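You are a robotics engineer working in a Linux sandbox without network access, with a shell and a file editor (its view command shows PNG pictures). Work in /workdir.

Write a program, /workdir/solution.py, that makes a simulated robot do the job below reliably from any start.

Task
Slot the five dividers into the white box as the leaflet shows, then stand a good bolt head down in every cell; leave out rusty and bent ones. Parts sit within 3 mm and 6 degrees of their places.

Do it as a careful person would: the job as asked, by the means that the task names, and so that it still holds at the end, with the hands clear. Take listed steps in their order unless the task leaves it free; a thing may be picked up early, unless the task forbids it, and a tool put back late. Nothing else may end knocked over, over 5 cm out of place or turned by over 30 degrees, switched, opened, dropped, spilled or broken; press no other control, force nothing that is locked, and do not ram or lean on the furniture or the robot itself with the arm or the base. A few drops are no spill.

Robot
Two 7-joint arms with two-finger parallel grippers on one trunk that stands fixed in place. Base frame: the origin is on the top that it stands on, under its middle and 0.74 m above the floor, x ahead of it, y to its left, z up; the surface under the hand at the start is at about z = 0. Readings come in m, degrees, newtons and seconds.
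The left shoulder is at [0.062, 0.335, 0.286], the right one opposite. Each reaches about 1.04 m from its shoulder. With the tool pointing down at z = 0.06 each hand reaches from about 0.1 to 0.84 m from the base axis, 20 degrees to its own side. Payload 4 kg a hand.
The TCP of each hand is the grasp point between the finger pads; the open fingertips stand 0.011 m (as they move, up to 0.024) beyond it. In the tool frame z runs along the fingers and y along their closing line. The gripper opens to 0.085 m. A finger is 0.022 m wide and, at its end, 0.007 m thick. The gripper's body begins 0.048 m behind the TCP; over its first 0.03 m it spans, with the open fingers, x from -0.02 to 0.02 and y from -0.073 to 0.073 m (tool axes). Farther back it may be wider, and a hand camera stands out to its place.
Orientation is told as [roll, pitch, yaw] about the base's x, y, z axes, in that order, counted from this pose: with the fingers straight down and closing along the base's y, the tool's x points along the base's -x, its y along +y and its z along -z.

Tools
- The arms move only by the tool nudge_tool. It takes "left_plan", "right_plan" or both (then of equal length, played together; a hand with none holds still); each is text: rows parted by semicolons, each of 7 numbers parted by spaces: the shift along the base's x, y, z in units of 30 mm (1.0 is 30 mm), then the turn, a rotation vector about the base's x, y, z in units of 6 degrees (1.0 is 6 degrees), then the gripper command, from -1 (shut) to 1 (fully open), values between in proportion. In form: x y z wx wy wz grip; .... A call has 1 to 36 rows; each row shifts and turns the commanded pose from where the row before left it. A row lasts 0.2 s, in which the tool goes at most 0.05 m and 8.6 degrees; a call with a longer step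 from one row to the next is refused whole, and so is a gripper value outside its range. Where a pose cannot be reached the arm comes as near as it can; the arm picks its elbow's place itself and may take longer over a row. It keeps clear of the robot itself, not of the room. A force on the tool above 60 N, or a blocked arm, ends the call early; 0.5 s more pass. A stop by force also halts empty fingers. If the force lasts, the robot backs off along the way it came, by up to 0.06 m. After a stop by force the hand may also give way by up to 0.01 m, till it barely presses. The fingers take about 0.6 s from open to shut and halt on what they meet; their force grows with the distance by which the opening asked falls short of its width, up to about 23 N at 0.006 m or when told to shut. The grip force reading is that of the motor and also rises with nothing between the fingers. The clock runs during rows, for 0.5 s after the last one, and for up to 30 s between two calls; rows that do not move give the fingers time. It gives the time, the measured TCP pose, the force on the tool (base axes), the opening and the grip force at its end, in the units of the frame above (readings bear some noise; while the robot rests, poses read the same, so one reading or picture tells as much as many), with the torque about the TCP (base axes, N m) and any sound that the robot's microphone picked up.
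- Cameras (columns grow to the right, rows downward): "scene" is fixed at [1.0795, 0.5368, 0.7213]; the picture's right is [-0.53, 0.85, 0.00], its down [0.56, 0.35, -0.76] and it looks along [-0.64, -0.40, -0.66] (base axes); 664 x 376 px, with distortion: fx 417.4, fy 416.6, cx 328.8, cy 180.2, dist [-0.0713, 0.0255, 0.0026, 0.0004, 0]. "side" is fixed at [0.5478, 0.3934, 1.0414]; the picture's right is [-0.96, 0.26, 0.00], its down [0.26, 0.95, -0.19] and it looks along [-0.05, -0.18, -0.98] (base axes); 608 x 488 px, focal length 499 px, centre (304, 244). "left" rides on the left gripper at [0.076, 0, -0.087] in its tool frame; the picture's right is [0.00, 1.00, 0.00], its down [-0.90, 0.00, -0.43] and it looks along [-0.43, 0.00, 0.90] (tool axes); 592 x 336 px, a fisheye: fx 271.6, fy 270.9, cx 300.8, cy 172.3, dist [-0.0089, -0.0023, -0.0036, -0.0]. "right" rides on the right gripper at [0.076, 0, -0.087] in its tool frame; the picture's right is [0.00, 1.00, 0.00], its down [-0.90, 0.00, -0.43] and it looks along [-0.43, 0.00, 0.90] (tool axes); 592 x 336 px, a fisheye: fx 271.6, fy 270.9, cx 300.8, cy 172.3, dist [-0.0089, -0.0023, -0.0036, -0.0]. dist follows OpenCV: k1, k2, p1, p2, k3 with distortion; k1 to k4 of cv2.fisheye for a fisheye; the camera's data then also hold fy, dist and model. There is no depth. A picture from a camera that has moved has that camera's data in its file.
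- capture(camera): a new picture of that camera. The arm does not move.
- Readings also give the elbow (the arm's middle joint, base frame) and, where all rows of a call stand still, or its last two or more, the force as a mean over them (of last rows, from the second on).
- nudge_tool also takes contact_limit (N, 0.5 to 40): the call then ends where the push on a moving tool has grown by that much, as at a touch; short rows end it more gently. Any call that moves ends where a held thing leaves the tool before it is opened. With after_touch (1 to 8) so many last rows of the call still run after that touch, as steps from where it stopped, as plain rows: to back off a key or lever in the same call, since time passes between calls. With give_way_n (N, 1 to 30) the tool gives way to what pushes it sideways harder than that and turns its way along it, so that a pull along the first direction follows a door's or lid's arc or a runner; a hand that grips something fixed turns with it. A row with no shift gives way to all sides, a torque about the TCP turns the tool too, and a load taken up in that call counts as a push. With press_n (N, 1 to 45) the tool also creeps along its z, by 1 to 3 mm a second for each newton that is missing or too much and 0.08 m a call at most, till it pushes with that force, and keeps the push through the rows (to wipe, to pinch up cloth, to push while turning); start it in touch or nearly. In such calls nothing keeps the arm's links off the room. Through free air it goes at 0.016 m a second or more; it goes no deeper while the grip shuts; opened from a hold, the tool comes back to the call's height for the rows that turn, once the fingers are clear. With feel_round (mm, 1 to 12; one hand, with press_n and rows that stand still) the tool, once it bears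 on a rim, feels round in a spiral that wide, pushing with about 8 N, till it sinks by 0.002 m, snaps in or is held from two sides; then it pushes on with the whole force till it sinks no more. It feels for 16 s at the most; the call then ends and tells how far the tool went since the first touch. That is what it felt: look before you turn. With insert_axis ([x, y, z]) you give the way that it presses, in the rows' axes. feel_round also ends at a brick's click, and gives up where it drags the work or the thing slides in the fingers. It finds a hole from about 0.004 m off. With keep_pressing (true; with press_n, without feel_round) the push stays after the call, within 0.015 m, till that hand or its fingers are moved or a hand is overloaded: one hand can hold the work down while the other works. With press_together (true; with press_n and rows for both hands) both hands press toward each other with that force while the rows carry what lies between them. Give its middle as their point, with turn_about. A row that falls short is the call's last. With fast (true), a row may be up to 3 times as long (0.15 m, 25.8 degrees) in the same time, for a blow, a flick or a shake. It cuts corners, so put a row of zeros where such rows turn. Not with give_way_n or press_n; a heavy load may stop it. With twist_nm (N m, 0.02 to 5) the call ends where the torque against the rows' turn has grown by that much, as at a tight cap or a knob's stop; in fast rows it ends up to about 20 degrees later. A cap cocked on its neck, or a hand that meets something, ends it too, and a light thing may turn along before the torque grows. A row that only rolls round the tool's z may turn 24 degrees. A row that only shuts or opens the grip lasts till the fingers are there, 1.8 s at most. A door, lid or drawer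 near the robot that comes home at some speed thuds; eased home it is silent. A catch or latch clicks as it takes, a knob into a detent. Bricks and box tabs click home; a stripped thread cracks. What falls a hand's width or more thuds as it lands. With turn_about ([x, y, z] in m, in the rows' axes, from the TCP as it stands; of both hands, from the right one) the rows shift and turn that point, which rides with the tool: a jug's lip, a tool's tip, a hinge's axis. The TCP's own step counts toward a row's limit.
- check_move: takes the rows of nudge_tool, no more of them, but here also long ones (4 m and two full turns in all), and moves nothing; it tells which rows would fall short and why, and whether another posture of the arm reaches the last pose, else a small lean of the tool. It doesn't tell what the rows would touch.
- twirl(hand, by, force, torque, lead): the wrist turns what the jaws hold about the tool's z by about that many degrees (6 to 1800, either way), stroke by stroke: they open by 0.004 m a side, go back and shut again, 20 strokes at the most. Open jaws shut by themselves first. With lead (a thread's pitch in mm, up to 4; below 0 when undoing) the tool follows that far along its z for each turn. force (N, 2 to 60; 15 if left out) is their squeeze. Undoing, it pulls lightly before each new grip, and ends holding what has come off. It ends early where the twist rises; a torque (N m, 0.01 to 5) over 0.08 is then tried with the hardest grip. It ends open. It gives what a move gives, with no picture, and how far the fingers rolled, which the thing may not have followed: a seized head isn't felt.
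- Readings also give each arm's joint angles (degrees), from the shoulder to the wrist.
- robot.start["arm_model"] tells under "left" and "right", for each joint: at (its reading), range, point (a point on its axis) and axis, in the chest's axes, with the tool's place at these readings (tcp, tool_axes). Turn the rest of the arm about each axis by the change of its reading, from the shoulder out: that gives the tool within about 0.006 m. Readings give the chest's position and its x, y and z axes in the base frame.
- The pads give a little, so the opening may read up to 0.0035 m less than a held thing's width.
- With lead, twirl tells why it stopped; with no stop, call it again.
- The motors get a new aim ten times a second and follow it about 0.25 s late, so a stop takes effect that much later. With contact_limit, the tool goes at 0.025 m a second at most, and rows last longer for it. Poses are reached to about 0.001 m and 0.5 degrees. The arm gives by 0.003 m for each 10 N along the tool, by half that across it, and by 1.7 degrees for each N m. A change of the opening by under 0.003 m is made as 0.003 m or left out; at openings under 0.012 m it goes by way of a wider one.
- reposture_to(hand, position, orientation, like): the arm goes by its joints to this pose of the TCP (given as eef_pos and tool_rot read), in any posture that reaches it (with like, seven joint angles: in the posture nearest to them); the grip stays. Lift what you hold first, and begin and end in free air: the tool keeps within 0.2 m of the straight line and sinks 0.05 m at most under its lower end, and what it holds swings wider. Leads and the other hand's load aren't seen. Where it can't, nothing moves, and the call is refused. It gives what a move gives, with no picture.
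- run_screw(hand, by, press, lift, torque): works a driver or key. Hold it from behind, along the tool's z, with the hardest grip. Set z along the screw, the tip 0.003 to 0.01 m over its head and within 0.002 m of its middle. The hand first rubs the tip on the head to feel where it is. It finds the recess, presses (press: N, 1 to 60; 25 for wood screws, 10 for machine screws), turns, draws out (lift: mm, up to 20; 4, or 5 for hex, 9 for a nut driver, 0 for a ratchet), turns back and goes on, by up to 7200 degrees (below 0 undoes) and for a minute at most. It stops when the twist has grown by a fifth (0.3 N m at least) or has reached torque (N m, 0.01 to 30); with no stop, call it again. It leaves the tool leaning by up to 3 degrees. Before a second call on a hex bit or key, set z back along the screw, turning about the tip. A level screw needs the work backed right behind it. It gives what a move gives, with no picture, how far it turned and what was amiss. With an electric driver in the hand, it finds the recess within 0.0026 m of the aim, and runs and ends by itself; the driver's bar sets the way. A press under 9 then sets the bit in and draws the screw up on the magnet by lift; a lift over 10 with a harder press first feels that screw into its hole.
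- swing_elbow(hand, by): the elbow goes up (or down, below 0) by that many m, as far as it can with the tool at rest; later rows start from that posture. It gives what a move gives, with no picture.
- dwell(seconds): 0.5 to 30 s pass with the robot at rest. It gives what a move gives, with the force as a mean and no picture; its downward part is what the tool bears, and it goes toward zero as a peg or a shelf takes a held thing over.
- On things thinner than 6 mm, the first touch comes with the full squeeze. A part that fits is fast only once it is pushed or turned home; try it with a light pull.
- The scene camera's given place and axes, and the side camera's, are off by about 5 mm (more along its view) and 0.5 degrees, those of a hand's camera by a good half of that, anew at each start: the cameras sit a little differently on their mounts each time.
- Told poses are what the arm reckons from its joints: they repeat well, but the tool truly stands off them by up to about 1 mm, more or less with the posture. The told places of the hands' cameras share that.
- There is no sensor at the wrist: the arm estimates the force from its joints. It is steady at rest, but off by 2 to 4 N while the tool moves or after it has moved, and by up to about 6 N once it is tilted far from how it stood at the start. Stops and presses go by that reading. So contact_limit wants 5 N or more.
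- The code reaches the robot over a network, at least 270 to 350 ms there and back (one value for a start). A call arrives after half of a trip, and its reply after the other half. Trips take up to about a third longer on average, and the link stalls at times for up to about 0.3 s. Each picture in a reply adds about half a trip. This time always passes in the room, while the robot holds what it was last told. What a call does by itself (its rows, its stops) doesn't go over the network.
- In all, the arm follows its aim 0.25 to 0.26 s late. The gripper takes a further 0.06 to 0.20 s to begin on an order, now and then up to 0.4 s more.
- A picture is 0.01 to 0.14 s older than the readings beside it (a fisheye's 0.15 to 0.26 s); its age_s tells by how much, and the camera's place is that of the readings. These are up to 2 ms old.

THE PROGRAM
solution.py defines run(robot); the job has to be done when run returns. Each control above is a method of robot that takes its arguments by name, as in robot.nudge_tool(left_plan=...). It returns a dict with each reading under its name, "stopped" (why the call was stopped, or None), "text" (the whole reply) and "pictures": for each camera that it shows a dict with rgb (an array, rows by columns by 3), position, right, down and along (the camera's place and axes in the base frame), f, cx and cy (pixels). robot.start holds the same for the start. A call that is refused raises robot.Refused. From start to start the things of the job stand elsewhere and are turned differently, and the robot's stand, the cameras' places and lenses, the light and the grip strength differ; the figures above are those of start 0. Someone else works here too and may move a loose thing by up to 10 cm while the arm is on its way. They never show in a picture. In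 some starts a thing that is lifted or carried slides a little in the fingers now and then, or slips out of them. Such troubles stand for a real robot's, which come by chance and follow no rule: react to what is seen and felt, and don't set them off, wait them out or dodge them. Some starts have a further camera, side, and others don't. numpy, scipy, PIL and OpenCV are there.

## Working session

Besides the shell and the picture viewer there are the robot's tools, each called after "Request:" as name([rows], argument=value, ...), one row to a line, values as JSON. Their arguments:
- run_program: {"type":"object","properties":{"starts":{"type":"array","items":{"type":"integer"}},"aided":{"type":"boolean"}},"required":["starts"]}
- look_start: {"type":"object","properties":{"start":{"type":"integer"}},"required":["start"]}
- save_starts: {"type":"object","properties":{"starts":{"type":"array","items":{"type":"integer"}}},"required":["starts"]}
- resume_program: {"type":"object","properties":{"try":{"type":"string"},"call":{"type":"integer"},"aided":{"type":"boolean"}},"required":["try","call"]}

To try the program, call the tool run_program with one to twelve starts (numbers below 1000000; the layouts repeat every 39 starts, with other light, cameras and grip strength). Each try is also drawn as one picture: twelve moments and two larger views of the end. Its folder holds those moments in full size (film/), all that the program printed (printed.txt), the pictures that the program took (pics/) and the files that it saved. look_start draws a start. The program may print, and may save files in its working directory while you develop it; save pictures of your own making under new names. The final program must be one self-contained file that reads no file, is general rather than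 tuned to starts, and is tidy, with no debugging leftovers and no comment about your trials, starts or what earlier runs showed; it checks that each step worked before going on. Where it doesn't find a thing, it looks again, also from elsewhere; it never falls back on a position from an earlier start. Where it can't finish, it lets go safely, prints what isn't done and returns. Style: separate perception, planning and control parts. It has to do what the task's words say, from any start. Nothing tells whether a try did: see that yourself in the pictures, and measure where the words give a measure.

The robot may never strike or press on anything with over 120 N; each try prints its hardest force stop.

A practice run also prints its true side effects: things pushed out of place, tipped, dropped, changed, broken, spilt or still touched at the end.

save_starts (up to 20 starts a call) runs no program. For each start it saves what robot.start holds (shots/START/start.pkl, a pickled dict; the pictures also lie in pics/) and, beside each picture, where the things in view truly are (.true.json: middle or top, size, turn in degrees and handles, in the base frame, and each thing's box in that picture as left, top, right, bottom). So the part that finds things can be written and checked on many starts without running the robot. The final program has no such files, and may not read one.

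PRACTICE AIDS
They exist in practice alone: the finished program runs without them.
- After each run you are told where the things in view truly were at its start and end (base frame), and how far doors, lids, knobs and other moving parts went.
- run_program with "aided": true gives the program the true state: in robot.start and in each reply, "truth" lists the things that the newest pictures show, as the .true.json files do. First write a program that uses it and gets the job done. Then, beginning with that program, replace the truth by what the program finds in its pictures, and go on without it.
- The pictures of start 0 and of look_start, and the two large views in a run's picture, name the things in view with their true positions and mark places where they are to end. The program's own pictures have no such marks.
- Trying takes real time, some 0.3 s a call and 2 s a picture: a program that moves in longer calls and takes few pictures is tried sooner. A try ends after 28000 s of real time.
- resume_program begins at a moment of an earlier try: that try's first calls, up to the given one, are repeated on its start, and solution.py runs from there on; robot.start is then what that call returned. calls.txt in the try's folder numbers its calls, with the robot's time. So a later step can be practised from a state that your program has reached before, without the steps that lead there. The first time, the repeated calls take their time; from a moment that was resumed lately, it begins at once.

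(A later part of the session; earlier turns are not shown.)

```bash
cd /workdir; ls; ls dev | head -150; cat src/p4b_rescue.py
```

```text
dev
pics
runs
shots
solution.py
src
start0
view
D.pkl
E8.pkl
E9_0.pkl
E9_1.pkl
E9_10.pkl
E9_11.pkl
E9_12.pkl
E9_13.pkl
E9_2.pkl
E9_5.pkl
E9_6.pkl
E9_7.pkl
E9_8.pkl
E9_9.pkl
EL.pkl
F.pkl
H.pkl
PR.pkl
RK.pkl
SB.pkl
T.pkl
T8.pkl
X87.npy
back.py
base_div.txt
build.sh
cam.py
cases
cases.txt
corr0.npy
cs.py
dbg.py
det.py
det1.py
e1.py
e10.py
e11.py
e12.py
e13.py
e14.py
e15.py
e16.py
e2.py
e3.py
e4.py
ed.py
ev.py
flat.py
flatcases
fresh.py
inj.py
lg.sh
lint.py
logs.py
m.py
mk7.py
mk8.py
mk9.py
mkset.py
montage.py
nobolt.py
o1.txt
o2.txt
o3.txt
res.py
sm.sh
sol.py
sol_old1.py
src_old1
src_old10
src_old11
src_old12
src_old13
src_old14
src_old2
src_old3
src_old4
src_old5
src_old6
src_old7
src_old8
src_old9
t1.py
t10.py
t11.py
t12.py
t13.py
t14.py
t15.py
t16.py
t17.py
t18.py
t19.py
t2.py
t20.py
t21.py
t22.py
t23.py
t24.py
t25.py
t26.py
t27.py
t28.py
t29.py
t3.py
t30.py
t31.py
t32.py
t33.py
t34.py
t35.py
t36.py
t37.py
t38.py
t4.py
t40.py
t41.py
t42.py
t43.py
t44.py
t45.py
t46.py
t47.py
t48.py
t49.py
t5.py
t50.py
t51.py
t52.py
t53.py
t54.py
t55.py
t56.py
t6.py
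t60.py
t61.py
t62.py
t63.py
t64.py
t65.py
t66.py
t67.py
t7.py
t70.py
t71.py
t72.py
t73.py
t74.py
t75.py
t76.py
# ======================================================================================
# Planning: picking up a part that has fallen
# ======================================================================================

MOST_LEAN = deg(55)
MEETING_Z = 0.17
APPROACH = 0.05
FINGER_PLAY = 0.012
TAKER_OPENING = 0.034
SHOVES = (0.028, 0.06)
MOST_DRIFT = 0.033


@cache
def hand_points(opening):
    """Points all over a hand, its camera and its wrist, in the tool frame."""
    camera = combinations((0.04, 0.1), (-0.035, 0.035), (-0.125, -0.072))
    wrist = np.vstack([circle(0, 0, z, 0.048, 1, "", 6).points for z in (-0.075, -0.05 - WRIST_TO_TCP)])
    share = np.linspace(0, 1, 9)[:, None, None, None]
    points = np.vstack([(share * body[:, None] + (1 - share) * body).reshape(-1, 3)
                        for body in hand_bodies(opening) + [camera, wrist]])
    return points[np.unique(np.round(points / 0.004), axis=0, return_index=True)[1]]


def swept(tool, opening):
    """The hand's points on its way in to a frame, and the room that each needs; only the fingertips may touch."""
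    points = hand_points(opening)
    needed = np.minimum(0.1 * (fingertip_reach(opening) - points[:, 2]) - 0.0015, 0.008)
    return np.vstack([tool.points(points - back * UP) for back in np.linspace(0, APPROACH, 3)]), np.tile(needed, 3)


def is_free(scene, pose, *openings):
    sweeps = (swept(tool_frame(pose), opening) for opening in openings)
    return all((scene.room(points) >= needed).all() for points, needed in sweeps)


def grips_nothing_else(scene, tool, opening):
    """Whether the space between the pads is free of all the parts in the scene."""
    across = np.linspace(-0.5, 0.5, 2 + int(opening / 0.002)) * opening
    along = fingertip_reach(opening) - np.array([0.002, 0.02])
    points = tool.points(combinations((-PAD_HALF, 0, PAD_HALF), across, along))
    return all(part.distance(points).min() > 0 for part in scene.parts)


def obstructs(stray, part):
    """Whether a fallen part is in the way of the fingers that are to take a standing one."""
    tool = part.frame @ grasp_for(part.kind, 0.0).inverse()
    openings = THICKNESS[part.kind], GRIP_OPENING[part.kind]
    return any(stray.distance(swept(tool, opening)[0]).min() < 0.002 for opening in openings)


def pinches(kind):
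    """Ways to pinch a part: a point in its frame, the closing line, and the width there."""
    if kind == "bolt":
        lines = rotation("z", deg(np.arange(0, 360, 10)))
        shank, head = np.outer((-0.002, -0.02, -0.036, -0.048), UP), np.outer((-0.064, -0.071), UP)
        return ([(point, axes, THICKNESS[kind]) for point in (*shank, *head) for axes in lines]
                + [(point, axes, 2 * HEAD_HALF[0]) for point in head for axes in lines[9::18]])
    ends, middle = DIVIDER_LENGTH[kind] / 2 - np.array([0.004, 0.012]), -DIVIDER_HEIGHT / 2
    faces = combinations((*-ends, 0, *ends), [0], middle + np.array([-0.017, 0.017]))
    edges = combinations((*0.005 - ends, 0, *ends - 0.005), [0], [middle])
    return ([(point, rotation("z", turn), THICKNESS[kind]) for point in faces for turn in (0, np.pi)]
            + [(point, rotation("x", turn), DIVIDER_HEIGHT) for point in edges for turn in (-np.pi / 2, np.pi / 2)])


def picks(reaches, tool, width, stray, scene):
    """(reach, pose, width) for each arm that gets to a fallen part with the tool at this frame, and can lift it."""
    if -tool.axes[2, 2] > np.cos(MOST_LEAN):
        for reach in reaches:
            pose = reach.pose_for(tool)
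            way = [pose, backed(pose, APPROACH), raised(pose, MEETING_Z - stray.middle[2])]
            if (all(map(reach.allows, way)) and is_free(scene, pose, width, width + FINGER_PLAY)
                    and grips_nothing_else(scene, tool, width + FINGER_PLAY)):
                yield reach, pose, width


def repeats(point, earlier):
    """How many of the earlier points are about the same as this one."""
    return sum(np.linalg.norm(point - other) < 0.01 for other in earlier)


def pick_options(stray, scene, reaches, missed=()):
    """All the `picks` for a fallen part, the surest first; last come those at points where it was `missed`."""
    pitches = rotation("y", deg(np.arange(-180, 180, 10))) @ TOOL_DOWN
    options = []
    for point, closing, width in pinches(stray.kind):
        point = stray.frame.points(point)
        awkwardness = 10 * np.linalg.norm(point - stray.middle) + 2 * repeats(point, missed)
        for axes in stray.frame.axes @ closing @ pitches:
            lean, slope = np.arccos(np.clip(-axes[2, 2], -1, 1)), abs(axes[2, 1])
            depths = [0.0075, 0.0045]
            if width == DIVIDER_HEIGHT:
                slant = abs(axes[:, 0] @ stray.frame.axes[:, 1])
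                depths.append(DIVIDER_THICKNESS / 2 - PAD_HALF * slant * (slant < 0.4))
            for depth in depths:
                if lean < MOST_LEAN:
                    cost = awkwardness + lean + slope - 40 * depth
                    options.append((cost, Frame(point - (fingertip_reach(width) - depth) * axes[:, 2], axes), width))
    for _, tool, width in sorted(options, key=lambda option: option[0]):
        if stray.blocks[-1].distance(tool.points(hand_points(width))).min() > -0.001:
            yield from picks(reaches, tool, width, stray, scene)


def meetings(kind, scene, giver, held, taker, grasp):
    """Pairs of poses in which one hand, holding a part as `held`, might offer it and the other take it as `grasp`.
    The hands lean away from each other: best over the part's holder, else farther along the row."""
    backs = [-frame.axes[2] for frame in (held, grasp)]
    up, apart = (v / (np.linalg.norm(v) + 1e-9) for v in (backs[0] + backs[1], backs[0] - backs[1]))
    if backs[0] @ up < np.cos(MOST_LEAN):
        return
    holder, box = scene.places[HOLDER[kind]], scene.places["box"]
    offered = Frame(np.zeros(3), np.array([apart, np.cross(up, apart), up])) @ level((0, 0, 0), HEIGHT[kind] / 2)
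    for share, turn in combinations((0, 0.4, 0.8, 1.6), deg([0, 25, -25, 50, -50, 75, -75])):
        x, y, _ = holder + share * (box - holder)
        part = level((x, y, np.sign(giver.shoulder[1]) * np.pi / 2 + turn), MEETING_Z) @ offered
        yield giver.pose_for(part @ held.inverse()), taker.pose_for(part @ grasp.inverse())


def can_meet(scene, reach, pose):
    return reach.allows(pose) and reach.allows(backed(pose, APPROACH)) and is_free(scene, pose, TAKER_OPENING)


def hands_apart(held, width, grasp):
    """Whether a second hand can come in to hold a part as `grasp` while the first holds it as `held`."""
    first, second = (swept(frame.inverse(), opening)[0]
                     for frame, opening in ((held, width + FINGER_PLAY), (grasp, TAKER_OPENING)))
    return np.isinf(KDTree(first).query(second, distance_upper_bound=0.009)[0]).all()


@dataclass
class Rescue:
    """One arm grips a fallen part at `pick`, where it is `width` wide. The part ends up held as `grasp`: at once,
    or in the other hand after the two have met at the `meeting` poses. Without a grasp it can only be lifted."""
    reach: Reach
    pick: np.ndarray
    width: float
    grasp: Frame = None
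    meeting: tuple = ()


def rescues(stray, scene, reaches, goal, missed):
    """Rescues that end with a grasp fit for `goal`, the surest first; their meetings are not checked yet."""
    shifts = [0.0] if stray.kind == "bolt" else [0.0, CELL_PITCH, -CELL_PITCH]
    grasps = [grasp_for(stray.kind, pitch) @ level((shift, 0, 0)) for shift in shifts for pitch in PITCHES]
    fitting = {reach: [grasp @ flip for grasp in grasps if reach.hold(goal, grasp)[1] >= 0 for flip in FLIPS]
               for reach in reaches}
    for reach in reaches:
        for grasp in fitting[reach]:
            tool = stray.frame @ grasp.inverse()
            if repeats(tool.points(PINCH_AT), missed) < 2:
                for pick in picks([reach], tool, THICKNESS[stray.kind], stray, scene):
                    yield Rescue(*pick, grasp)
    for giver, pick, width in islice(pick_options(stray, scene, reaches, missed), 60):
        held, taker = tool_frame(pick).inverse() @ stray.frame, reaches[giver is reaches[0]]
        for grasp in fitting[taker]:
            if hands_apart(held, width, grasp):
                for meeting in meetings(stray.kind, scene, giver, held, taker, grasp):
                    yield Rescue(giver, pick, width, grasp, meeting)


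def plan_rescue(stray, scene, reaches, goal, missed):
    """The surest Rescue that keeps the elbows in, else the one that comes nearest to that, else one that only
    lifts the part; or None if no hand gets to it."""
    best, least = None, np.inf
    for rescue in rescues(stray, scene, reaches, goal, missed):
        hands = list(zip((rescue.reach, reaches[rescue.reach is reaches[0]]), rescue.meeting))
        sprawl = max(reach.sprawl(pose) for reach, pose in [(rescue.reach, rescue.pick), *hands])
        if sprawl < least - 0.02 and all(can_meet(scene, *hand) for hand in hands):
            best, least = rescue, sprawl
            if least < 0.02:
                break
    return best or next((Rescue(*pick) for pick in pick_options(stray, scene, reaches, missed)), None)


def shoves(stray, scene, reaches, yaw, length):
    """(reach, start, end) for each way in which shut fingers can push a part this far in the direction `yaw`."""
    way, side, _ = rotation("z", yaw).T
    offsets = stray.points - stray.middle
    rear = stray.points[np.argmin(offsets @ way + np.abs(offsets @ side) / 2)]
    heights = np.arange(max(stray.points[:, 2].min() - 0.006, 0.0007), rear[2] + 0.008, 0.003)
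    for z, pitch, turn in combinations(heights, deg([0, 20, -20, 35, -35]), deg([0, 180, 90, 270])):
        axes = rotation("z", yaw + turn) @ rotation("y", pitch) @ TOOL_DOWN
        z += PAD_HALF * abs(np.sin(pitch))
        for aside, reach in product((0, 0.005, -0.005), reaches):
            tool = Frame(np.r_[rear[:2], z] + aside * side - 0.018 * way - FINGER_REACH * axes[:, 2], axes)
            poses = reach.pose_for(tool) + np.outer(np.linspace(0, length + 0.007, 5), [*way, 0, 0, 0])
            passing = tool.points(hand_points(0.0)) + np.arange(0.008, 0.022, 0.002)[:, None, None] * way
            if (stray.distance(swept(tool, 0.0)[0]).min() > 0.002 and stray.distance(passing).min() < -0.0005
                    and all(reach.allows(pose) and is_free(scene, raised(pose, -0.002), 0.0) for pose in poses)):
                yield reach, poses[0], poses[-1]


def openness(part, scene, reaches):
    """How far a part lies from all upright things, less a charge for lying out of the arms' reach."""
    margin = max(reach.margin(np.r_[part.middle, 0, 0, reach.easy_yaw(part.middle)]) for reach in reaches)
    return min(block.distance(part.middle) for block in scene.upright) + 2 * min(margin, 0)


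def plan_shove(stray, scene, reaches, drift):
    """One of the `shoves` that bring a fallen part to where a hand gets to it, or at least into the open; or None.
    If the part lies on a thing, that may go along; `drift` tells how far it is out of its place already."""
    x, y, _ = stray.frame.axes[:, 2 if stray.kind == "bolt" else 0]
    options = []
    for length, yaw in combinations(SHOVES, np.arctan2(y, x) + deg([0, 180, 90, 270, 45, 135, 225, 315])):
        shift = length * rotation("z", yaw)[:, 0]
        moved = Part(stray.kind, Frame(stray.top + shift, stray.frame.axes))
        if drift is not None and np.linalg.norm(drift + shift) > max(np.linalg.norm(drift), MOST_DRIFT):
            continue
        on_the_way = stray.points + np.linspace(0, 1, 5)[:, None, None] * shift
        if (scene.aside(moved.middle) < max(scene.aside(stray.middle), 0.125)
                and scene.room(on_the_way).min() > min(scene.room(stray.points).min(), 0) - 0.002):
            shove = next(shoves(stray, scene, reaches, yaw, length), None)
            if shove and any(pick_options(moved, scene, reaches)):
                return shove
            if shove:
                options.append((openness(moved, scene, reaches), shove))
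    return max(options, key=lambda option: option[0])[1] if options else None


def set_down(scene, reach, pose, width, part):
    """For a hand at `pose` that holds a part where it is this wide: the pose that lays the part on the freest
    other spot of the rack or the tray. If the arm gets to none, that is `pose` itself."""
    spots = combinations(*[np.linspace(-0.04, 0.04, 7)] * 2, [0])
    shifts = np.vstack([level(scene.places[name], RAILS_Z).points(spots * [stretch, 1, 1])
                        for name, stretch in (("rack", 1), ("tray", 2))])
    shifts -= [*part.middle[:2], part.points[:, 2].min()]
    rooms = np.min([block.distance(part.points + shifts[:, None]).min(1) for block in scene.upright], 0)
    for k in np.argsort(np.abs(np.linalg.norm(shifts, axis=1) - 0.06) / 10 - np.minimum(rooms, 0.065)):
        down = reach.pose_for(tool_frame(pose + np.r_[shifts[k], 0, 0, 0]))
        if rooms[k] > 0.01 and reach.allows(down) and is_free(scene, down, width + 2 * FINGER_PLAY):
            return down
    return pose
```

```bash
cd /workdir/dev; cat t89.py; cat t90.py; cat t99.py; grep -n "def sprawl" -A25 ../src/p4a_plan.py
```

```text
import pickle,sys,time,numpy as np
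from ev import *
C=pickle.load(open('PR.pkl','rb')); part,n=int(sys.argv[2]),int(sys.argv[3]); out={}
for r,i,a in C[part::n]:
    a=unplain(a,{}); t=time.time()
    try: p=S.plan_rescue(*a[:4],[])
    except Exception as e: print(r,i,repr(e)); continue
    def d(reach,pose):
        w=S.tool_frame(pose).points(-0.31*S.UP); return (round(float(np.degrees(abs(pose[5]-reach.easy_yaw(pose))))),round(float((w[1]-reach.shoulder[1])*np.sign(reach.shoulder[1])),2))
    info=None
    if p:
        info=[d(p.reach,p.pick)]
        if p.meeting: info+=[d(p.reach,p.meeting[0]),d(a[2][p.reach is a[2][0]],p.meeting[1])]
    out[r,i]=(a[0].kind,'none' if p is None else 'lift' if not p.grasp else 'meet' if p.meeting else 'direct',round(time.time()-t,1),info,p and p.pick,p and p.meeting)
pickle.dump(out,open(f'/tmp/pr_{sys.argv[1]}_{part}.pkl','wb'))
import pickle,sys,collections,numpy as np
def ld(n): return {k:v for p in(0,1) for k,v in pickle.load(open(f'/tmp/pr_{n}_{p}.pkl','rb')).items()}
A,B=ld(sys.argv[1]),ld(sys.argv[2])
print(collections.Counter((A[k][1],B[k][1]) for k in A))
for n,D in(('old',A),('new',B)): print(n,'time',sum(v[2] for v in D.values()),max(v[2] for v in D.values()),'risky',sum(any(o>0.1*(1-y/90)+0.01 for y,o in v[3]) for v in D.values() if v[3]))
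for k in sorted(A):
    if A[k][1]!=B[k][1]: print(k,A[k][:4],'->',B[k][1:4])
import glob,re,ast,numpy as np
import sol as S
def joints(reach,pose):
    T=S.tool_frame(pose); w=T.points(-S.WRIST_TO_TCP*S.UP); d=w-reach.shoulder; span=np.linalg.norm(d)
    rise=np.arcsin(d[2]/span)+np.arccos(np.clip((S.UPPER_ARM**2+span**2-S.FOREARM**2)/(2*S.UPPER_ARM*span),-1,1))
    e=reach.shoulder+S.UPPER_ARM*(S.rotation('z',reach.bearing(w))@S.rotation('y',-rise))[:,0]
    return np.array([reach.shoulder,e,w])
def pts(J): return np.vstack([np.linspace(a,b,12) for a,b in zip(J,J[1:])])
R={'left':S.Reach(np.array([0.062,0.335,0.286])),'right':S.Reach(np.array([0.062,-0.335,0.286]))}
rows=[]
for f in sorted(glob.glob('/workdir/runs/0[12]*/log.txt')):
    r=f.split('/')[-2]
    if r[:3]<'016': continue
    L=open(f).read().split('\n')
    for k,l in enumerate(L):
        m=re.search(r'plan_rescue (\w+) .* grasp (\[\[.*\]\])',l)
        if not m: continue
        g=R[m[1]]; t=R['left' if m[1]=='right' else 'right']; o,p=np.array(ast.literal_eval(m[2]))/np.array([1e3]*3+[57.3]*3)
        rest=[]
        for x in L[k+1:]:
            rest.append(x)
            if 'hand_over' in x or 'Trouble' in x or 'plan_rescue' in x: break
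        s=' '.join(rest)
        if ' pinch ' not in s or 'left the fingers' in s or 'held thing' in s: continue
        far=S.backed(p,0.125); G=pts(joints(g,o))
        d=[np.linalg.norm(G[:,None]-pts(joints(t,q)),axis=2).min() for q in(S.upright(far,S.HIGH_Z),S.upright(far,S.SWING_Z),far,p)]
        wg,wt=joints(g,o)[2],joints(t,p)[2]; turn=np.degrees(np.arctan2(abs((wg-wt)[0]),abs((wg-wt)[1])))
        rows.append((d[0],r,l[:6],np.round(d,2),round(turn),o[:2].round(2),'done' if 'hand_over' in s else 'FAIL','other arm' in s))
for x in sorted(rows,key=lambda x:x[0])[:16]: print(*x[1:])
print(len(rows),[ (x[1],x[2],x[3][0]) for x in sorted(rows,key=lambda x:x[0])[16:] if x[7]])
104:    def sprawl(self, pose):
105-        """Above 0 where the elbow may swing out into the room on the way to a pose: the more the hand is rolled,
106-        the farther in the wrist has to stay."""
107-        wrist = tool_frame(pose).points(-(WRIST_TO_TCP + 0.1) * UP)
108-        outward = (wrist[1] - self.shoulder[1]) * np.sign(self.shoulder[1])
109-        return outward - 0.12 + 0.35 * ((pose[5] - self.easy_yaw(pose)) / np.pi) ** 2
110-
111-    def pose_for(self, tool):
112-        return pose_of(tool, self.easy_yaw(tool.origin))
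113-
114-    def nearest(self, pose):
115-        """The pose, shifted toward or away from the shoulder as far as it takes to reach it."""
116-        outward = np.r_[rotation("z", self.bearing(pose))[:, 0], 0, 0, 0]
117-        shifts = sorted(np.arange(-0.5, 0.3, 0.005), key=abs)
118-        return next((pose + s * outward for s in shifts if self.margin(pose + s * outward) >= 0), pose)
119-
120-    def way(self, *poses):
121-        """Steps that lead from the first pose to the last by way of the others, all within reach."""
122-        return [self.nearest(pose) for start, end in zip(poses, poses[1:]) for pose in glide(start, end, 0.035)]
123-
124-    def swing(self, start, *ends):
125-        """A `way` to poses that lean and face quite otherwise: the hand turns high up, and upright."""
126-        return self.way(start, upright(start, SWING_Z), upright(ends[0], SWING_Z), *ends)
127-
128-    def rest(self):
129-        point = self.shoulder + [0.32, 0.06 * np.sign(self.shoulder[1]), 0.0]
```

```bash
cd /workdir; cat src/p6_job.py
```

```text
# ======================================================================================
# Control: looking round the workplace
# ======================================================================================

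WORKTOP = ((0.5, 0.0), (0.4, 0.45))
FITS = {"box": fit_box, "rack": fit_rack, "tray": fit_tray}
LEAST_SHARES = {"box": (0.6, 0.6), "rack": (0.5, 0.35), "tray": (0.5, 0.18)}
LEAST_MERITS = {"long": (0.13, 0.25), "short": (0.13, 0.25), "bolt": (0.3, 0.5)}
SURVEY_HEIGHT = {"box": 0.2, "rack": 0.19, "tray": 0.25}
CLEAR_Z = 0.135


class Workplace:
    """Knows where the box, the rack and the tray stand. One arm at a time works over them."""

    def __init__(self, robot):
        self.robot = robot
        self.arms = [Arm(robot, name) for name in ("left", "right")]
        self.reaches = [arm.reach for arm in self.arms]
        self.arm = None
        self.places = {}
        self.first_places = {}
        self.bad_pockets = set(range(len(POCKETS)))
        self.rejects = []
        self.searches = 0

    def arm_with(self, reach):
        return self.arms[self.reaches.index(reach)]

    @property
    def other_arm(self):
        return self.arms[self.arm is self.arms[0]]

    def middle(self, name):
        return np.r_[self.places[name][:2], RIM_Z]

    def get_ready(self):
        pictures = self.robot.start["pictures"]
        views = [View(pictures["scene"])] + [arm.view_of(pictures[arm.name]) for arm in self.arms]
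        for name in ("box", "tray", "rack"):
            self.places[name] = find_roughly(name, views, *WORKTOP, 0.003, list(self.places.values()))[0]
        for arm in self.arms:
            arm.unfold()

    def come_in(self):
        """From the resting pose to above the box, high over whatever stands beside the row."""
        reach, box = self.arm.reach, self.middle("box")
        self.arm.move(reach.nearest(np.r_[box[:2], HIGH_Z, 0, 0, reach.easy_yaw(box)]), rest=0)

    def use(self, arm):
        if arm is not self.arm:
            if self.arm:
                self.arm.park()
            self.arm = arm
            self.come_in()
        if arm.calibration is None:
            self.calibrate()

    def use_best(self, poses_for):
        """Go on with the arm that best reaches the poses `poses_for(arm)`."""
        def shortfall(arm):
            return max(0, *(-arm.reach.margin(pose) for pose in poses_for(arm))) + 0.015 * (arm is not self.arm)
        self.use(min(self.arms, key=shortfall))

    def look_from(self, pose):
        opening = 0.0 if self.arm.holds_something else FULL_OPENING
        self.arm.go(self.arm.reach.nearest(pose), roughly=True, rest=2, opening=opening)
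        return self.arm.look()

    def viewpoints(self, arm, point, yaw, height):
        """Two viewpoints, a quarter turn apart."""
        yaws = [arm.reach.easy_yaw(point, yaw + turn) for turn in (0, np.pi / 2)]
        return [viewpoint(point, y, height, deg(18)) for y in sorted(yaws, key=lambda y: abs(y - arm.aim[5]))]

    def look_round(self, point, yaw, height):
        return [self.look_from(pose) for pose in self.viewpoints(self.arm, point, yaw, height)]

    def search(self, name):
        """Look for a thing all over the worktop again, with the fixed camera and from high above."""
        print(f"Looking again for the {name}.")
        last = self.places[name]
        views = self.look_round(self.middle(name), last[2], 0.4)
        views.append(View(self.robot.capture(camera="scene")["pictures"]["scene"]))
        others = [self.places[other] for other in self.first_places if other != name]
        place = find_roughly(name, views, *WORKTOP, 0.003, others)[0]
        self.places[name] = np.r_[place[:2], last[2] + wrap(place[2] - last[2], np.pi)]

    def accept(self, name, fit):
        """Take a fit as a thing's place if it is good; one side may be hidden if it only confirms the place."""
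        confirms = np.linalg.norm(fit.values[:2] - self.places[name][:2]) < 0.0015
        if np.less((fit.share, fit.weakest * (1.5 if confirms else 1)), LEAST_SHARES[name]).any():
            return False
        self.places[name] = fit.values[:3]
        self.first_places.setdefault(name, self.places[name])
        return True

    def calibrate(self):
        for _ in range(3):
            box = self.middle("box")
            views = [self.look_from(viewpoint(box, self.arm.reach.easy_yaw(box) + deg(turn), height))
                     for turn, height in ((-110, 0.18), (-40, 0.25), (40, 0.16), (110, 0.2))]
            fit, calibration = calibrate_camera(views, self.places["box"])
            if self.accept("box", fit):
                self.arm.calibration = calibration
                return
            self.search("box")
        raise Trouble("the box is not to be found")

    def measure(self, name):
        """Find a thing's exact place, wherever it has gone. Gives the views that show it."""
        for _ in range(3):
            views = self.look_round(self.middle(name), self.places[name][2], SURVEY_HEIGHT[name])
            if self.accept(name, FITS[name](views, self.places[name])):
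                return views
            self.search(name)
        raise Trouble(f"the {name} is not to be found")

    def look_at_box(self, pose):
        """A picture from `pose()`, which follows the box, that shows the box where it is thought to be."""
        for _ in range(3):
            self.arm.go(self.arm.reach.nearest(pose()), rest=2)
            view = self.arm.look()
            if self.accept("box", fit_box([view], self.places["box"], (6, 3, 2))):
                return view
            self.measure("box")
        raise Trouble("the box does not stay where it is")

    def visit(self, name):
        """Measure a thing with the arm that best gets to it."""
        self.use_best(lambda arm: self.viewpoints(arm, self.middle(name), self.places[name][2], 0.2))
        return self.measure(name)

    def survey(self, holder):
        """The dividers in the rack, or the good bolts in the tray."""
        views = self.visit(holder)
        if holder == "rack":
            return find_racked_dividers(views, self.places["rack"])
        verdicts = []
        for bolt in pocket_places(self.places["tray"]):
            if len(views_of_tip(views, bolt)) < 2:
                views += self.look_round(bolt.top, bolt.frame.yaw + np.pi / 4, 0.2)
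            seen = views_of_tip(views, bolt)
            verdicts.append(judge_bolt(seen, bolt) if seen else (bolt, False))
        good = {k for k, (_, good) in enumerate(verdicts) if good}
        if len(self.bad_pockets) > len(POCKETS) - len(BOLT_SEATS):
            self.bad_pockets -= good
        self.rejects = [verdicts[k][0] for k in self.bad_pockets]
        return [verdicts[k][0] for k in good - self.bad_pockets]

    def look_all_round(self, point, height):
        """Four views of a point from above the row, each time from somewhat other sides."""
        def poses_for(arm):
            easy = arm.reach.easy_yaw(target)
            turns = np.clip(np.sort(wrap(box.yaw + sides - easy)), -deg(160), deg(160))
            return [viewpoint(target, easy + turn, height, deg(33)) for turn in turns]

        box = level(self.places["box"])
        target = box.points(np.clip(box.inverse().points(point), (-1, -0.08, RIM_Z), (1, 0.08, RIM_Z)))
        sides = deg([45, 135, 225, 315]) + deg(20) * np.sin(self.searches)
        self.searches += 1
        self.use_best(poses_for)
        return [self.look_from(pose) for pose in poses_for(self.arm)]

    def find_fallen(self, kind, scene, names):
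        """Yields what looks like a loose part on or near the named things, also from close by; the likeliest first."""
        areas = [(self.look_all_round(self.middle(name), 0.25), self.middle(name)) for name in names]
        for _ in range(4):
            hint, merit = max((find_stray(views, kind, scene, centre, 0.2, 0.001) for views, centre in areas),
                              key=lambda found: found[1])
            if merit < LEAST_MERITS[kind][0]:
                return
            stray, merit = find_stray(self.look_all_round(hint.middle, 0.18), kind, scene, hint.middle, 0.08, 0.0007)
            if merit > LEAST_MERITS[kind][1]:
                yield stray
            scene = scene.including(stray if merit > LEAST_MERITS[kind][1] else hint)

    def drift(self, name):
        """How far a thing has got from where it was first measured."""
        return (self.places[name] - self.first_places[name]) * [1, 1, 0]

    def inspect(self, seat):
        """The part that is in a seat, or None if it shows neither from the one side nor from the other."""
        def pose():
            goal = seat.goal(self.places["box"])
            yaw = self.arm.reach.easy_yaw(goal.top, goal.frame.yaw + np.pi / 2)
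            yaw += turn * np.sign(self.arm.reach.easy_yaw(goal.top) - yaw)
            return viewpoint(goal.top, yaw, *((0.14, deg(8)) if seat.kind == "bolt" else (0.16, deg(26))))

        find = find_seated_bolt if seat.kind == "bolt" else find_seated_divider
        for turn in (0.0, np.pi / 2 if seat.kind == "bolt" else np.pi / 6):
            part = find(self.look_at_box(pose), seat.goal(self.places["box"]))
            if part:
                return part
        return None


# ======================================================================================
# Control: the job
# ======================================================================================

WELL_SEATED = (0.0022, deg(4))
FAIRLY_SEATED = (0.0028, deg(5))
LONGEST_SLIDE = 0.038
MOST_TRIES = 4
MOST_FAILURES = 12


class Job:
    """`filled` are the seats seen to be right; `doubtful` ones have to be looked at before anything else.
    `waiting` are fallen parts that were left for later, `missed` the points where gripping such a part failed.
    `way_back` is the pose in which the part in hand is set down if it can't go to its seat."""

    def __init__(self, robot):
        self.work = Workplace(robot)
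        self.stock = {}
        self.tried = []
        self.missed = []
        self.filled = set()
        self.doubtful = []
        self.waiting = []
        self.searched = False
        self.way_back = None

    @property
    def arm(self):
        return self.work.arm

    def goal(self, seat):
        return seat.goal(self.work.places["box"])

    def do(self):
        self.work.get_ready()
        for kind in ("long", "short", "bolt"):
            seats = [seat for seat in DIVIDER_SEATS + BOLT_SEATS if seat.kind == kind]
            if not self.fill_all(seats):
                self.doubtful += seats
                self.fill_all(seats)

    def fill_all(self, seats):
        """Gives whether all went smoothly; if not, a part may have been knocked since it was looked at."""
        failures, smooth = 0, True
        while (empty := [seat for seat in seats if seat not in self.filled]) or self.doubtful:
            try:
                if self.doubtful:
                    self.check(self.doubtful[0])
                else:
                    self.fill_next(empty)
            except Trouble as trouble:
                print("Trouble:", trouble)
                failures, smooth = failures + 1, False
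                if failures == MOST_FAILURES:
                    raise
                self.stock.clear()
                self.searched = False
                self.let_go()
                self.work.come_in()
            if any(seat in self.filled for seat in empty):
                failures = 0
        return smooth

    def tries(self, part):
        return repeats(part.middle, self.tried)

    def worth_trying(self, part):
        return self.tries(part) < MOST_TRIES

    def parts(self, kind):
        """The parts of a kind that stand in their holder, but for those that cannot be taken from it."""
        def usable():
            return [part for part in self.stock.get(HOLDER[kind], []) if part.kind == kind
                    and self.worth_trying(part) and not any(obstructs(stray, part) for stray in self.waiting)]

        if not usable():
            self.stock[HOLDER[kind]] = self.work.survey(HOLDER[kind])
        return usable()

    def fill_next(self, seats):
        kind = seats[0].kind
        parts = self.parts(kind)
        if len(parts) < len(seats) and not (parts and self.searched):
            self.searched = True
            if not self.recover(seats, len(seats) - len(parts)):
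                self.doubtful += seats
                if not parts:
                    self.tried.clear()
                    raise Trouble(f"no part is left for the {seats[0]}")
            return
        parts = [part for part in parts if self.tries(part) == min(map(self.tries, parts))]
        goals = {self.goal(seat): seat for seat in seats}
        reach, part, goal, grasp = plan_transfer(self.work.reaches, self.arm.reach, parts, list(goals))
        self.work.use(self.work.arm_with(reach))
        self.stock[HOLDER[kind]].remove(part)
        self.tried.append(part.middle)
        self.take(self.approach(part, grasp), grasp)
        self.put(goals[goal], grasp)

    def check(self, seat):
        """Look at a seat, and set its part again while that sits badly."""
        self.filled.discard(seat)
        for limits in np.linspace(WELL_SEATED, FAIRLY_SEATED, 4):
            part = self.work.inspect(seat)
            self.doubtful.remove(seat)
            if part is None:
                return
            if (misfit(part, self.goal(seat)) <= limits).all():
                self.filled.add(seat)
                return
            print(f"The {seat} sits badly; setting it again.")
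            grasp = self.arm.reach.best_grasp(part)[0]
            self.arm.go(raised(self.arm.reach.hold(part, grasp)[0], 0.04), opening=RELEASE_OPENING[seat.kind])
            self.take(part, grasp)
            self.put(seat, grasp)
        raise Trouble(f"the {seat} does not stay in its place")

    def approach(self, part, grasp):
        """Hover over a part in its holder and see where exactly it is."""
        pose = self.arm.reach.hold(part, grasp)[0]
        self.arm.go(raised(pose, 0.04 if part.kind == "bolt" else 0.075), rest=2, opening=GRIP_OPENING[part.kind])
        view = self.arm.look()
        if part.kind == "bolt":
            found = find_pocketed_bolt(view, part, self.stock["tray"])
        else:
            found = find_racked_divider(view, part)
        if not found:
            raise Trouble(f"a part is no longer where it was in the {HOLDER[part.kind]}")
        return found

    def take(self, part, grasp):
        pose = holding_pose(part, grasp, self.arm.aim[5])
        self.way_back = raised(pose, -0.001)
        self.arm.go(raised(pose, 0.02))
        self.arm.pinch(pose, THICKNESS[part.kind])
        self.arm.go(raised(pose, 0.02), raised(pose, carry_lift(part)), step=0.02, rest=0)

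    def hover(self, seat, grasp):
        """The pose that holds a part over its seat."""
        return raised(self.arm.reach.hold(self.goal(seat), grasp)[0], carry_lift(self.goal(seat)))

    def put(self, seat, grasp):
        self.doubtful.append(seat)
        for shift in (0.0, 0.003, -0.003):
            view = self.work.look_at_box(lambda: self.hover(seat, grasp))
            held = grasp @ level((0, shift, find_twist(view, grasp)) if seat.kind == "bolt" else (shift, 0, 0))
            if self.lower(seat.kind, holding_pose(self.goal(seat), held, self.arm.aim[5])) < LONGEST_SLIDE:
                self.arm.grip(RELEASE_OPENING[seat.kind])
                self.arm.rise(CLEAR_Z)
                return
            print(f"The {seat} caught on its way in.")
            self.arm.rise(self.hover(seat, grasp)[2])
        raise Trouble(f"the {seat} does not go in")

    def lower(self, kind, pose):
        """Bring the held part straight down until it stands on something. Gives the height that is left."""
        self.arm.go(raised(pose, HEIGHT[kind] + 0.009), step=0.02)
        self.arm.settle()
        left = self.arm.feel(raised(pose, -0.001))
        if not self.arm.holds(THICKNESS[kind]):
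            raise Trouble("the part has left the fingers")
        return left

    def scene(self):
        bolts = self.stock.get("tray", pocket_places(self.work.places["tray"])) + self.work.rejects
        parts = self.stock.get("rack", []) + bolts + [self.goal(seat) for seat in self.filled]
        return Scene(self.work.places, parts, [reach.shoulder for reach in self.work.reaches])

    def recover(self, seats, missing):
        """Look for the `missing` number of parts and deal with one of them; gives whether that was possible.
        While others of the kind stand in their holder, only one that has fallen on the box is urgent."""
        kind = seats[0].kind
        can_wait, self.waiting = missing < len(seats), []
        names = ["box"] if can_wait and kind == "bolt" else ["tray", "box", "rack"]
        for name in names:
            self.work.visit(name)
        fallen = self.work.find_fallen(kind, self.scene(), names[::-1])
        likeliest = list(islice(fallen, missing))
        for stray in chain(likeliest, fallen):
            scene = self.scene().including(*(other for other in likeliest if other is not stray))
            if self.worth_trying(stray) and (self.landed(stray, seats) or self.rescue(stray, scene, seats[0])):
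                return True
            if can_wait and scene.under(stray.middle) != "box":
                self.waiting.append(stray)
                if len(self.waiting) == missing:
                    return True
            elif self.worth_trying(stray):
                self.shove(stray, scene)
        return False

    def landed(self, stray, seats):
        """Whether a fallen part stands in one of the seats, which is then to be checked."""
        for seat in seats:
            if not self.tries(stray) and misfit(stray, self.goal(seat))[0] < CELL_HALF and self.work.inspect(seat):
                self.tried.append(stray.middle)
                self.doubtful.append(seat)
                return True
        return False

    def rescue(self, stray, scene, seat):
        """Bring a fallen part to a seat; gives False if no hand gets to it."""
        plan = plan_rescue(stray, scene, self.work.reaches, self.goal(seat), self.missed)
        if plan is None:
            return False
        print("Picking up a fallen part for the", seat)
        self.tried.append(stray.middle)
        self.missed.append(tool_frame(plan.pick).points(PINCH_AT))
        self.lift(stray, plan, scene)
        self.missed.pop()
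        seated = self.arm.reach.hold(self.goal(seat), plan.grasp)[0]
        self.way_back = set_down(scene, self.arm.reach, seated, THICKNESS[seat.kind], self.goal(seat))
        self.arm.go(*self.arm.reach.swing(self.arm.aim, self.hover(seat, plan.grasp)), rest=0)
        self.put(seat, plan.grasp)
        return True

    def shove(self, stray, scene):
        """Push a fallen part to another place, if there is a way; it then has to be looked for anew."""
        base = scene.under(stray.middle)
        plan = plan_shove(stray, scene, self.work.reaches, base and self.work.drift(base))
        if plan is None:
            return
        reach, start, end = plan
        self.tried.append(stray.middle)
        self.work.use(self.work.arm_with(reach))
        self.arm.go(*reach.swing(self.arm.aim, raised(backed(start, APPROACH), 0.05), backed(start, APPROACH)),
                    backed(start, 0.02), opening=0.0)
        if self.arm.feel(start) < 0.003:
            self.arm.feel(end)
        raise Trouble("no hand got to a fallen part, so it was pushed along")

    def lift(self, stray, rescue, scene):
        """Get a fallen part into the grasp that was planned."""
        arm = self.work.arm_with(rescue.reach)
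        if rescue.meeting and None in [arm.calibration for arm in self.work.arms]:
            self.work.use(next(arm for arm in self.work.arms if arm.calibration is None))
        self.work.use(arm)
        self.way_back = set_down(scene, arm.reach, rescue.pick, rescue.width, stray)
        near = backed(rescue.pick, APPROACH)
        arm.go(*arm.reach.swing(arm.aim, raised(near, 0.09), near), backed(rescue.pick, 0.025),
               opening=rescue.width + FINGER_PLAY)
        arm.pinch(rescue.pick, rescue.width)
        arm.go(raised(rescue.pick, 0.02), raised(rescue.pick, MEETING_Z - stray.middle[2]), step=0.02, rest=0)
        if not rescue.grasp:
            raise Trouble("the fallen part cannot be turned upright from where it lay")
        if rescue.meeting:
            self.hand_over(stray.kind, rescue)

    def hand_over(self, kind, rescue):
        giver, taker = self.arm, self.work.other_arm
        offer, take = rescue.meeting
        giver.go(*giver.reach.swing(giver.aim, offer))
        far = backed(take, 2.5 * APPROACH)
        try:
            taker.go(*taker.reach.way(taker.aim, upright(far, HIGH_Z), far, backed(take, 0.025)), opening=TAKER_OPENING)
            taker.pinch(take, THICKNESS[kind])
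        except Trouble:
            taker.withdraw()
            raise
        self.work.arm = taker
        giver.grip(rescue.width + FINGER_PLAY)
        giver.withdraw()

    def put_back(self):
        """Set the held part down at `way_back`; a divider may need a few tries to find its slot in the rack."""
        closing = np.r_[tool_frame(self.way_back).axes[:, 1], 0, 0, 0]
        for down in self.way_back + np.outer((0, 1, -1, 2, -2, 3, -3), 0.0008 * closing):
            self.arm.rise(MEETING_Z)
            self.arm.move(*self.arm.reach.swing(self.arm.aim, raised(down, 0.1)))
            with suppress(Trouble):
                self.arm.settle()
            if self.arm.feel(down) < 0.01:
                break
        self.arm.grip(min(self.arm.width + FINGER_PLAY, FULL_OPENING))

    def let_go(self):
        if self.arm.holds_something:
            self.put_back()
        self.arm.withdraw()

    def finish(self):
        if self.arm:
            self.let_go()
        for seat in DIVIDER_SEATS + BOLT_SEATS:
            if seat not in self.filled:
                print("Not done:", seat)
        if len(self.filled) == len(DIVIDER_SEATS + BOLT_SEATS):
            print("All five dividers and twelve bolts are in place.")


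def run(robot):
    job = Job(robot)
    try:
        job.do()
    except (Trouble, robot.Refused) as trouble:
        print("Giving up:", trouble)
    job.finish()
```

```bash
cd /workdir; sed -n 1,175p src/p4a_plan.py; cd dev; python t99.py
```

```text
# ======================================================================================
# Planning
# ======================================================================================

HIGH_Z = 0.38
SWING_Z = 0.23
CARRY_Z = {"long": 0.085, "short": 0.085, "bolt": 0.102}
GRIP_OPENING = {"long": 0.025, "short": 0.025, "bolt": 0.03}
RELEASE_OPENING = {"long": 0.014, "short": 0.014, "bolt": 0.022}
UPPER_ARM = 0.421
FOREARM = 0.314
WRIST_TO_TCP = 0.31
WRIST_RANGE = (0.262, 0.714)
PITCHES = deg([0, 5, -5, 10, -10, 15, -15, 20, -20, 25, -25, 30, -30])
CHANGE_OF_ARMS = deg(4)
FLIPS = [level((0, 0, 0)), level((0, 0, np.pi))]


def raised(pose, height):
    return pose + [0, 0, height, 0, 0, 0]


def backed(pose, distance):
    """The pose drawn back along the fingers."""
    return np.r_[tool_frame(pose).points(-distance * UP), pose[3:]]


def upright(pose, z):
    """The pose at the height z, with the fingers straight down."""
    return np.r_[pose[:2], z, 0, 0, pose[5]]


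def glide(start, end, step):
    """Poses, one a row, that lead from start to end and ease in and out."""
    change = end - start
    rows = max(np.linalg.norm(change[:3]) / step, np.abs(change[3:]).sum() / deg(8))
    weights = np.ones(max(1, int(np.ceil(rows - 0.01))))
    if rows > 1.5:
        weights = np.r_[0.5, weights[1:], 0.5]
    return [start + share * change for share in np.cumsum(weights) / weights.sum()]


def grasp_for(kind, pitch):
    """A part's frame in the tool's when it is held by its top, the hand leaning by `pitch` about its closing
    line. The fingers close on a divider's faces, and on a bolt's shank in line with its head."""
    hand = rotation("z", np.pi / 2 if kind == "bolt" else 0.0) @ rotation("y", pitch) @ TOOL_DOWN
    return Frame(PINCH_AT, np.eye(3)) @ Frame(-GRIP_DEPTH / 2 * UP, hand).inverse()


def holding_pose(part, grasp, near_yaw):
    """The pose of a hand that holds a part as `grasp`; of the two ways round, the one near `near_yaw`."""
    poses = [pose_of(part.frame @ flip @ grasp.inverse(), near_yaw) for flip in FLIPS]
    return min(poses, key=lambda pose: abs(pose[5] - near_yaw))


def carry_lift(part):
    """How far a part has to rise to pass over everything in the row."""
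    return max(CARRY_Z[part.kind] - (part.top[2] - HEIGHT[part.kind]), 0.02)


def misfit(part, goal):
    """How far a part is from its goal: the distance of its middle, and the angle."""
    relative = goal.frame.inverse() @ part.frame
    relative = relative @ level((0, 0, wrap(relative.yaw, np.pi) - relative.yaw))
    middle = -HEIGHT[part.kind] / 2 * UP
    return np.linalg.norm(relative.points(middle) - middle), Rotation.from_matrix(relative.axes).magnitude()


class Reach:
    """Where an arm can hold its hand with the fingers pointing more or less down."""

    def __init__(self, shoulder):
        self.shoulder = shoulder

    def bearing(self, point):
        return np.arctan2(point[1] - self.shoulder[1], point[0] - self.shoulder[0])

    def easy_yaw(self, point, yaw=None):
        """The yaw with the wrist in the middle of its range, or the one in line with `yaw` nearest to it."""
        middle = self.bearing(point) - np.pi
        return middle if yaw is None else middle + wrap(yaw - middle, np.pi)

    def margin(self, pose):
        """How far a pose is from stretching or folding the arm too much, and its camera from the other arm."""
        wrist, camera = tool_frame(pose).points([-WRIST_TO_TCP * UP, CAMERA_AT])
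        span, gap = np.linalg.norm(wrist - self.shoulder), np.linalg.norm(camera[:2] - self.shoulder[:2] * [1, -1])
        return min(span - WRIST_RANGE[0], WRIST_RANGE[1] - span, gap - 0.11)

    def allows(self, pose):
        """Whether the arm reaches a pose, however it leans, with its three wrist joints well inside their ranges."""
        if self.margin(pose) < 0:
            return False
        tool = tool_frame(pose)
        wrist = tool.points(-WRIST_TO_TCP * UP)
        span = np.linalg.norm(wrist - self.shoulder)
        dip = (np.arccos((FOREARM ** 2 + span ** 2 - UPPER_ARM ** 2) / (2 * FOREARM * span))
               - np.arcsin((wrist - self.shoulder)[2] / span))
        forearm, elbow_hinge, _ = (rotation("z", self.bearing(wrist)) @ rotation("y", dip)).T
        hinge = np.cross(forearm, tool.axes[:, 2])
        hinge /= np.linalg.norm(hinge) + 1e-9
        angles = np.arccos(np.clip([hinge @ elbow_hinge, forearm @ tool.axes[:, 2], -hinge @ tool.axes[:, 1]], -1, 1))
        return angles[0] < deg(100) and deg(15) < angles[1] < deg(110) and angles[2] < deg(165)

    def sprawl(self, pose):
        """Above 0 where the elbow may swing out into the room on the way to a pose: the more the hand is rolled,
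        the farther in the wrist has to stay."""
        wrist = tool_frame(pose).points(-(WRIST_TO_TCP + 0.1) * UP)
        outward = (wrist[1] - self.shoulder[1]) * np.sign(self.shoulder[1])
        return outward - 0.12 + 0.35 * ((pose[5] - self.easy_yaw(pose)) / np.pi) ** 2

    def pose_for(self, tool):
        return pose_of(tool, self.easy_yaw(tool.origin))

    def nearest(self, pose):
        """The pose, shifted toward or away from the shoulder as far as it takes to reach it."""
        outward = np.r_[rotation("z", self.bearing(pose))[:, 0], 0, 0, 0]
        shifts = sorted(np.arange(-0.5, 0.3, 0.005), key=abs)
        return next((pose + s * outward for s in shifts if self.margin(pose + s * outward) >= 0), pose)

    def way(self, *poses):
        """Steps that lead from the first pose to the last by way of the others, all within reach."""
        return [self.nearest(pose) for start, end in zip(poses, poses[1:]) for pose in glide(start, end, 0.035)]

    def swing(self, start, *ends):
        """A `way` to poses that lean and face quite otherwise: the hand turns high up, and upright."""
        return self.way(start, upright(start, SWING_Z), upright(ends[0], SWING_Z), *ends)

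    def rest(self):
        point = self.shoulder + [0.32, 0.06 * np.sign(self.shoulder[1]), 0.0]
        return np.array([point[0], point[1], HIGH_Z, 0, 0, self.easy_yaw(point)])

    def hold(self, part, grasp):
        """The pose that holds a part where it is, and by what margin the arm reaches it and can lift from it."""
        easy = self.easy_yaw(part.top)
        poses = [holding_pose(part, grasp, easy + turn) for turn in deg([0, -35, 35])]
        margins = [min(self.margin(pose), self.margin(raised(pose, carry_lift(part)))) for pose in poses]
        best = np.argmax(np.minimum(margins, 0))
        return poses[best], margins[best]

    def best_grasp(self, *parts):
        """The most upright grasp with which the arm reaches a part in all the given places, and its cost."""
        options = []
        for pitch in PITCHES:
            grasp = grasp_for(parts[0].kind, pitch)
            shortfall = -min(self.hold(part, grasp)[1] for part in parts)
            if shortfall <= 0:
                return grasp, abs(pitch)
            options.append((grasp, 1 + 100 * shortfall + abs(pitch)))
        return min(options, key=lambda option: option[1])


def viewpoint(point, yaw, height, slant=deg(16)):
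    """The pose whose camera sees a point from `height` above it, `slant` off the vertical."""
    pose = np.array([0, 0, 0, 0, 0, yaw], float)
    camera = point + height * (UP - np.tan(slant) * rotation("z", yaw)[:, 0])
    pose[:3] = camera - tool_frame(pose).points(CAMERA_AT)
    return pose


def plan_transfer(reaches, at_work, parts, goals):
    """Which arm (by its reach) should bring which part to which goal next, and with what grasp.
    An arm first takes what is easy for it and hard for the other one."""
    options = []
    for reach, other in (reaches, reaches[::-1]):
        def hardship(part):
            return reach.best_grasp(part)[1], other.hold(part, grasp_for(part.kind, 0.0))[1]

        part, goal = min(parts, key=hardship), min(goals, key=hardship)
        grasp, cost = reach.best_grasp(part, goal)
        options.append((cost + CHANGE_OF_ARMS * (reach is not at_work), reach, part, goal, grasp))
    return min(options, key=lambda option: option[0])[1:]


027_start109 [139]  [0.18 0.13 0.26 0.19] 78 [0.42 0.15] FAIL True
018_start50 [664]  [0.2  0.2  0.21 0.21] 75 [0.23 0.2 ] done False
027_start109 [207]  [0.21 0.18 0.29 0.23] 67 [0.39 0.21] done False
027_start109 [62]   [0.21 0.18 0.29 0.23] 67 [0.4  0.21] FAIL True
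025_start101 [1208] [0.32 0.25 0.39 0.33] 0 [0.65 0.11] done False
026_start107 [290]  [0.34 0.3  0.49 0.43] 28 [0.57 0.18] done False
016_start8 [401]  [0.35 0.34 0.56 0.47] 0 [0.38 0.18] done False
024_start113 [196]  [0.35 0.34 0.55 0.47] 0 [0.38 0.18] done False
016_start0 [582]  [0.35 0.34 0.55 0.47] 0 [0.38 0.18] done False
024_start120 [541]  [0.35 0.35 0.56 0.48] 0 [0.38 0.18] done False
016_start0 [489]  [0.35 0.35 0.56 0.48] 0 [0.38 0.18] done False
016_start0 [394]  [0.35 0.35 0.56 0.48] 0 [0.38 0.18] done False
016_start34 [195]  [0.35 0.35 0.56 0.48] 0 [0.38 0.18] done False
016_start32 [233]  [0.36 0.35 0.57 0.49] 0 [0.38 0.18] done False
016_start8 [1046] [0.36 0.35 0.58 0.49] 0 [0.38 0.18] done False
018_start47 [437]  [0.36 0.36 0.57 0.5 ] 0 [0.38 0.21] done False
80 []
```

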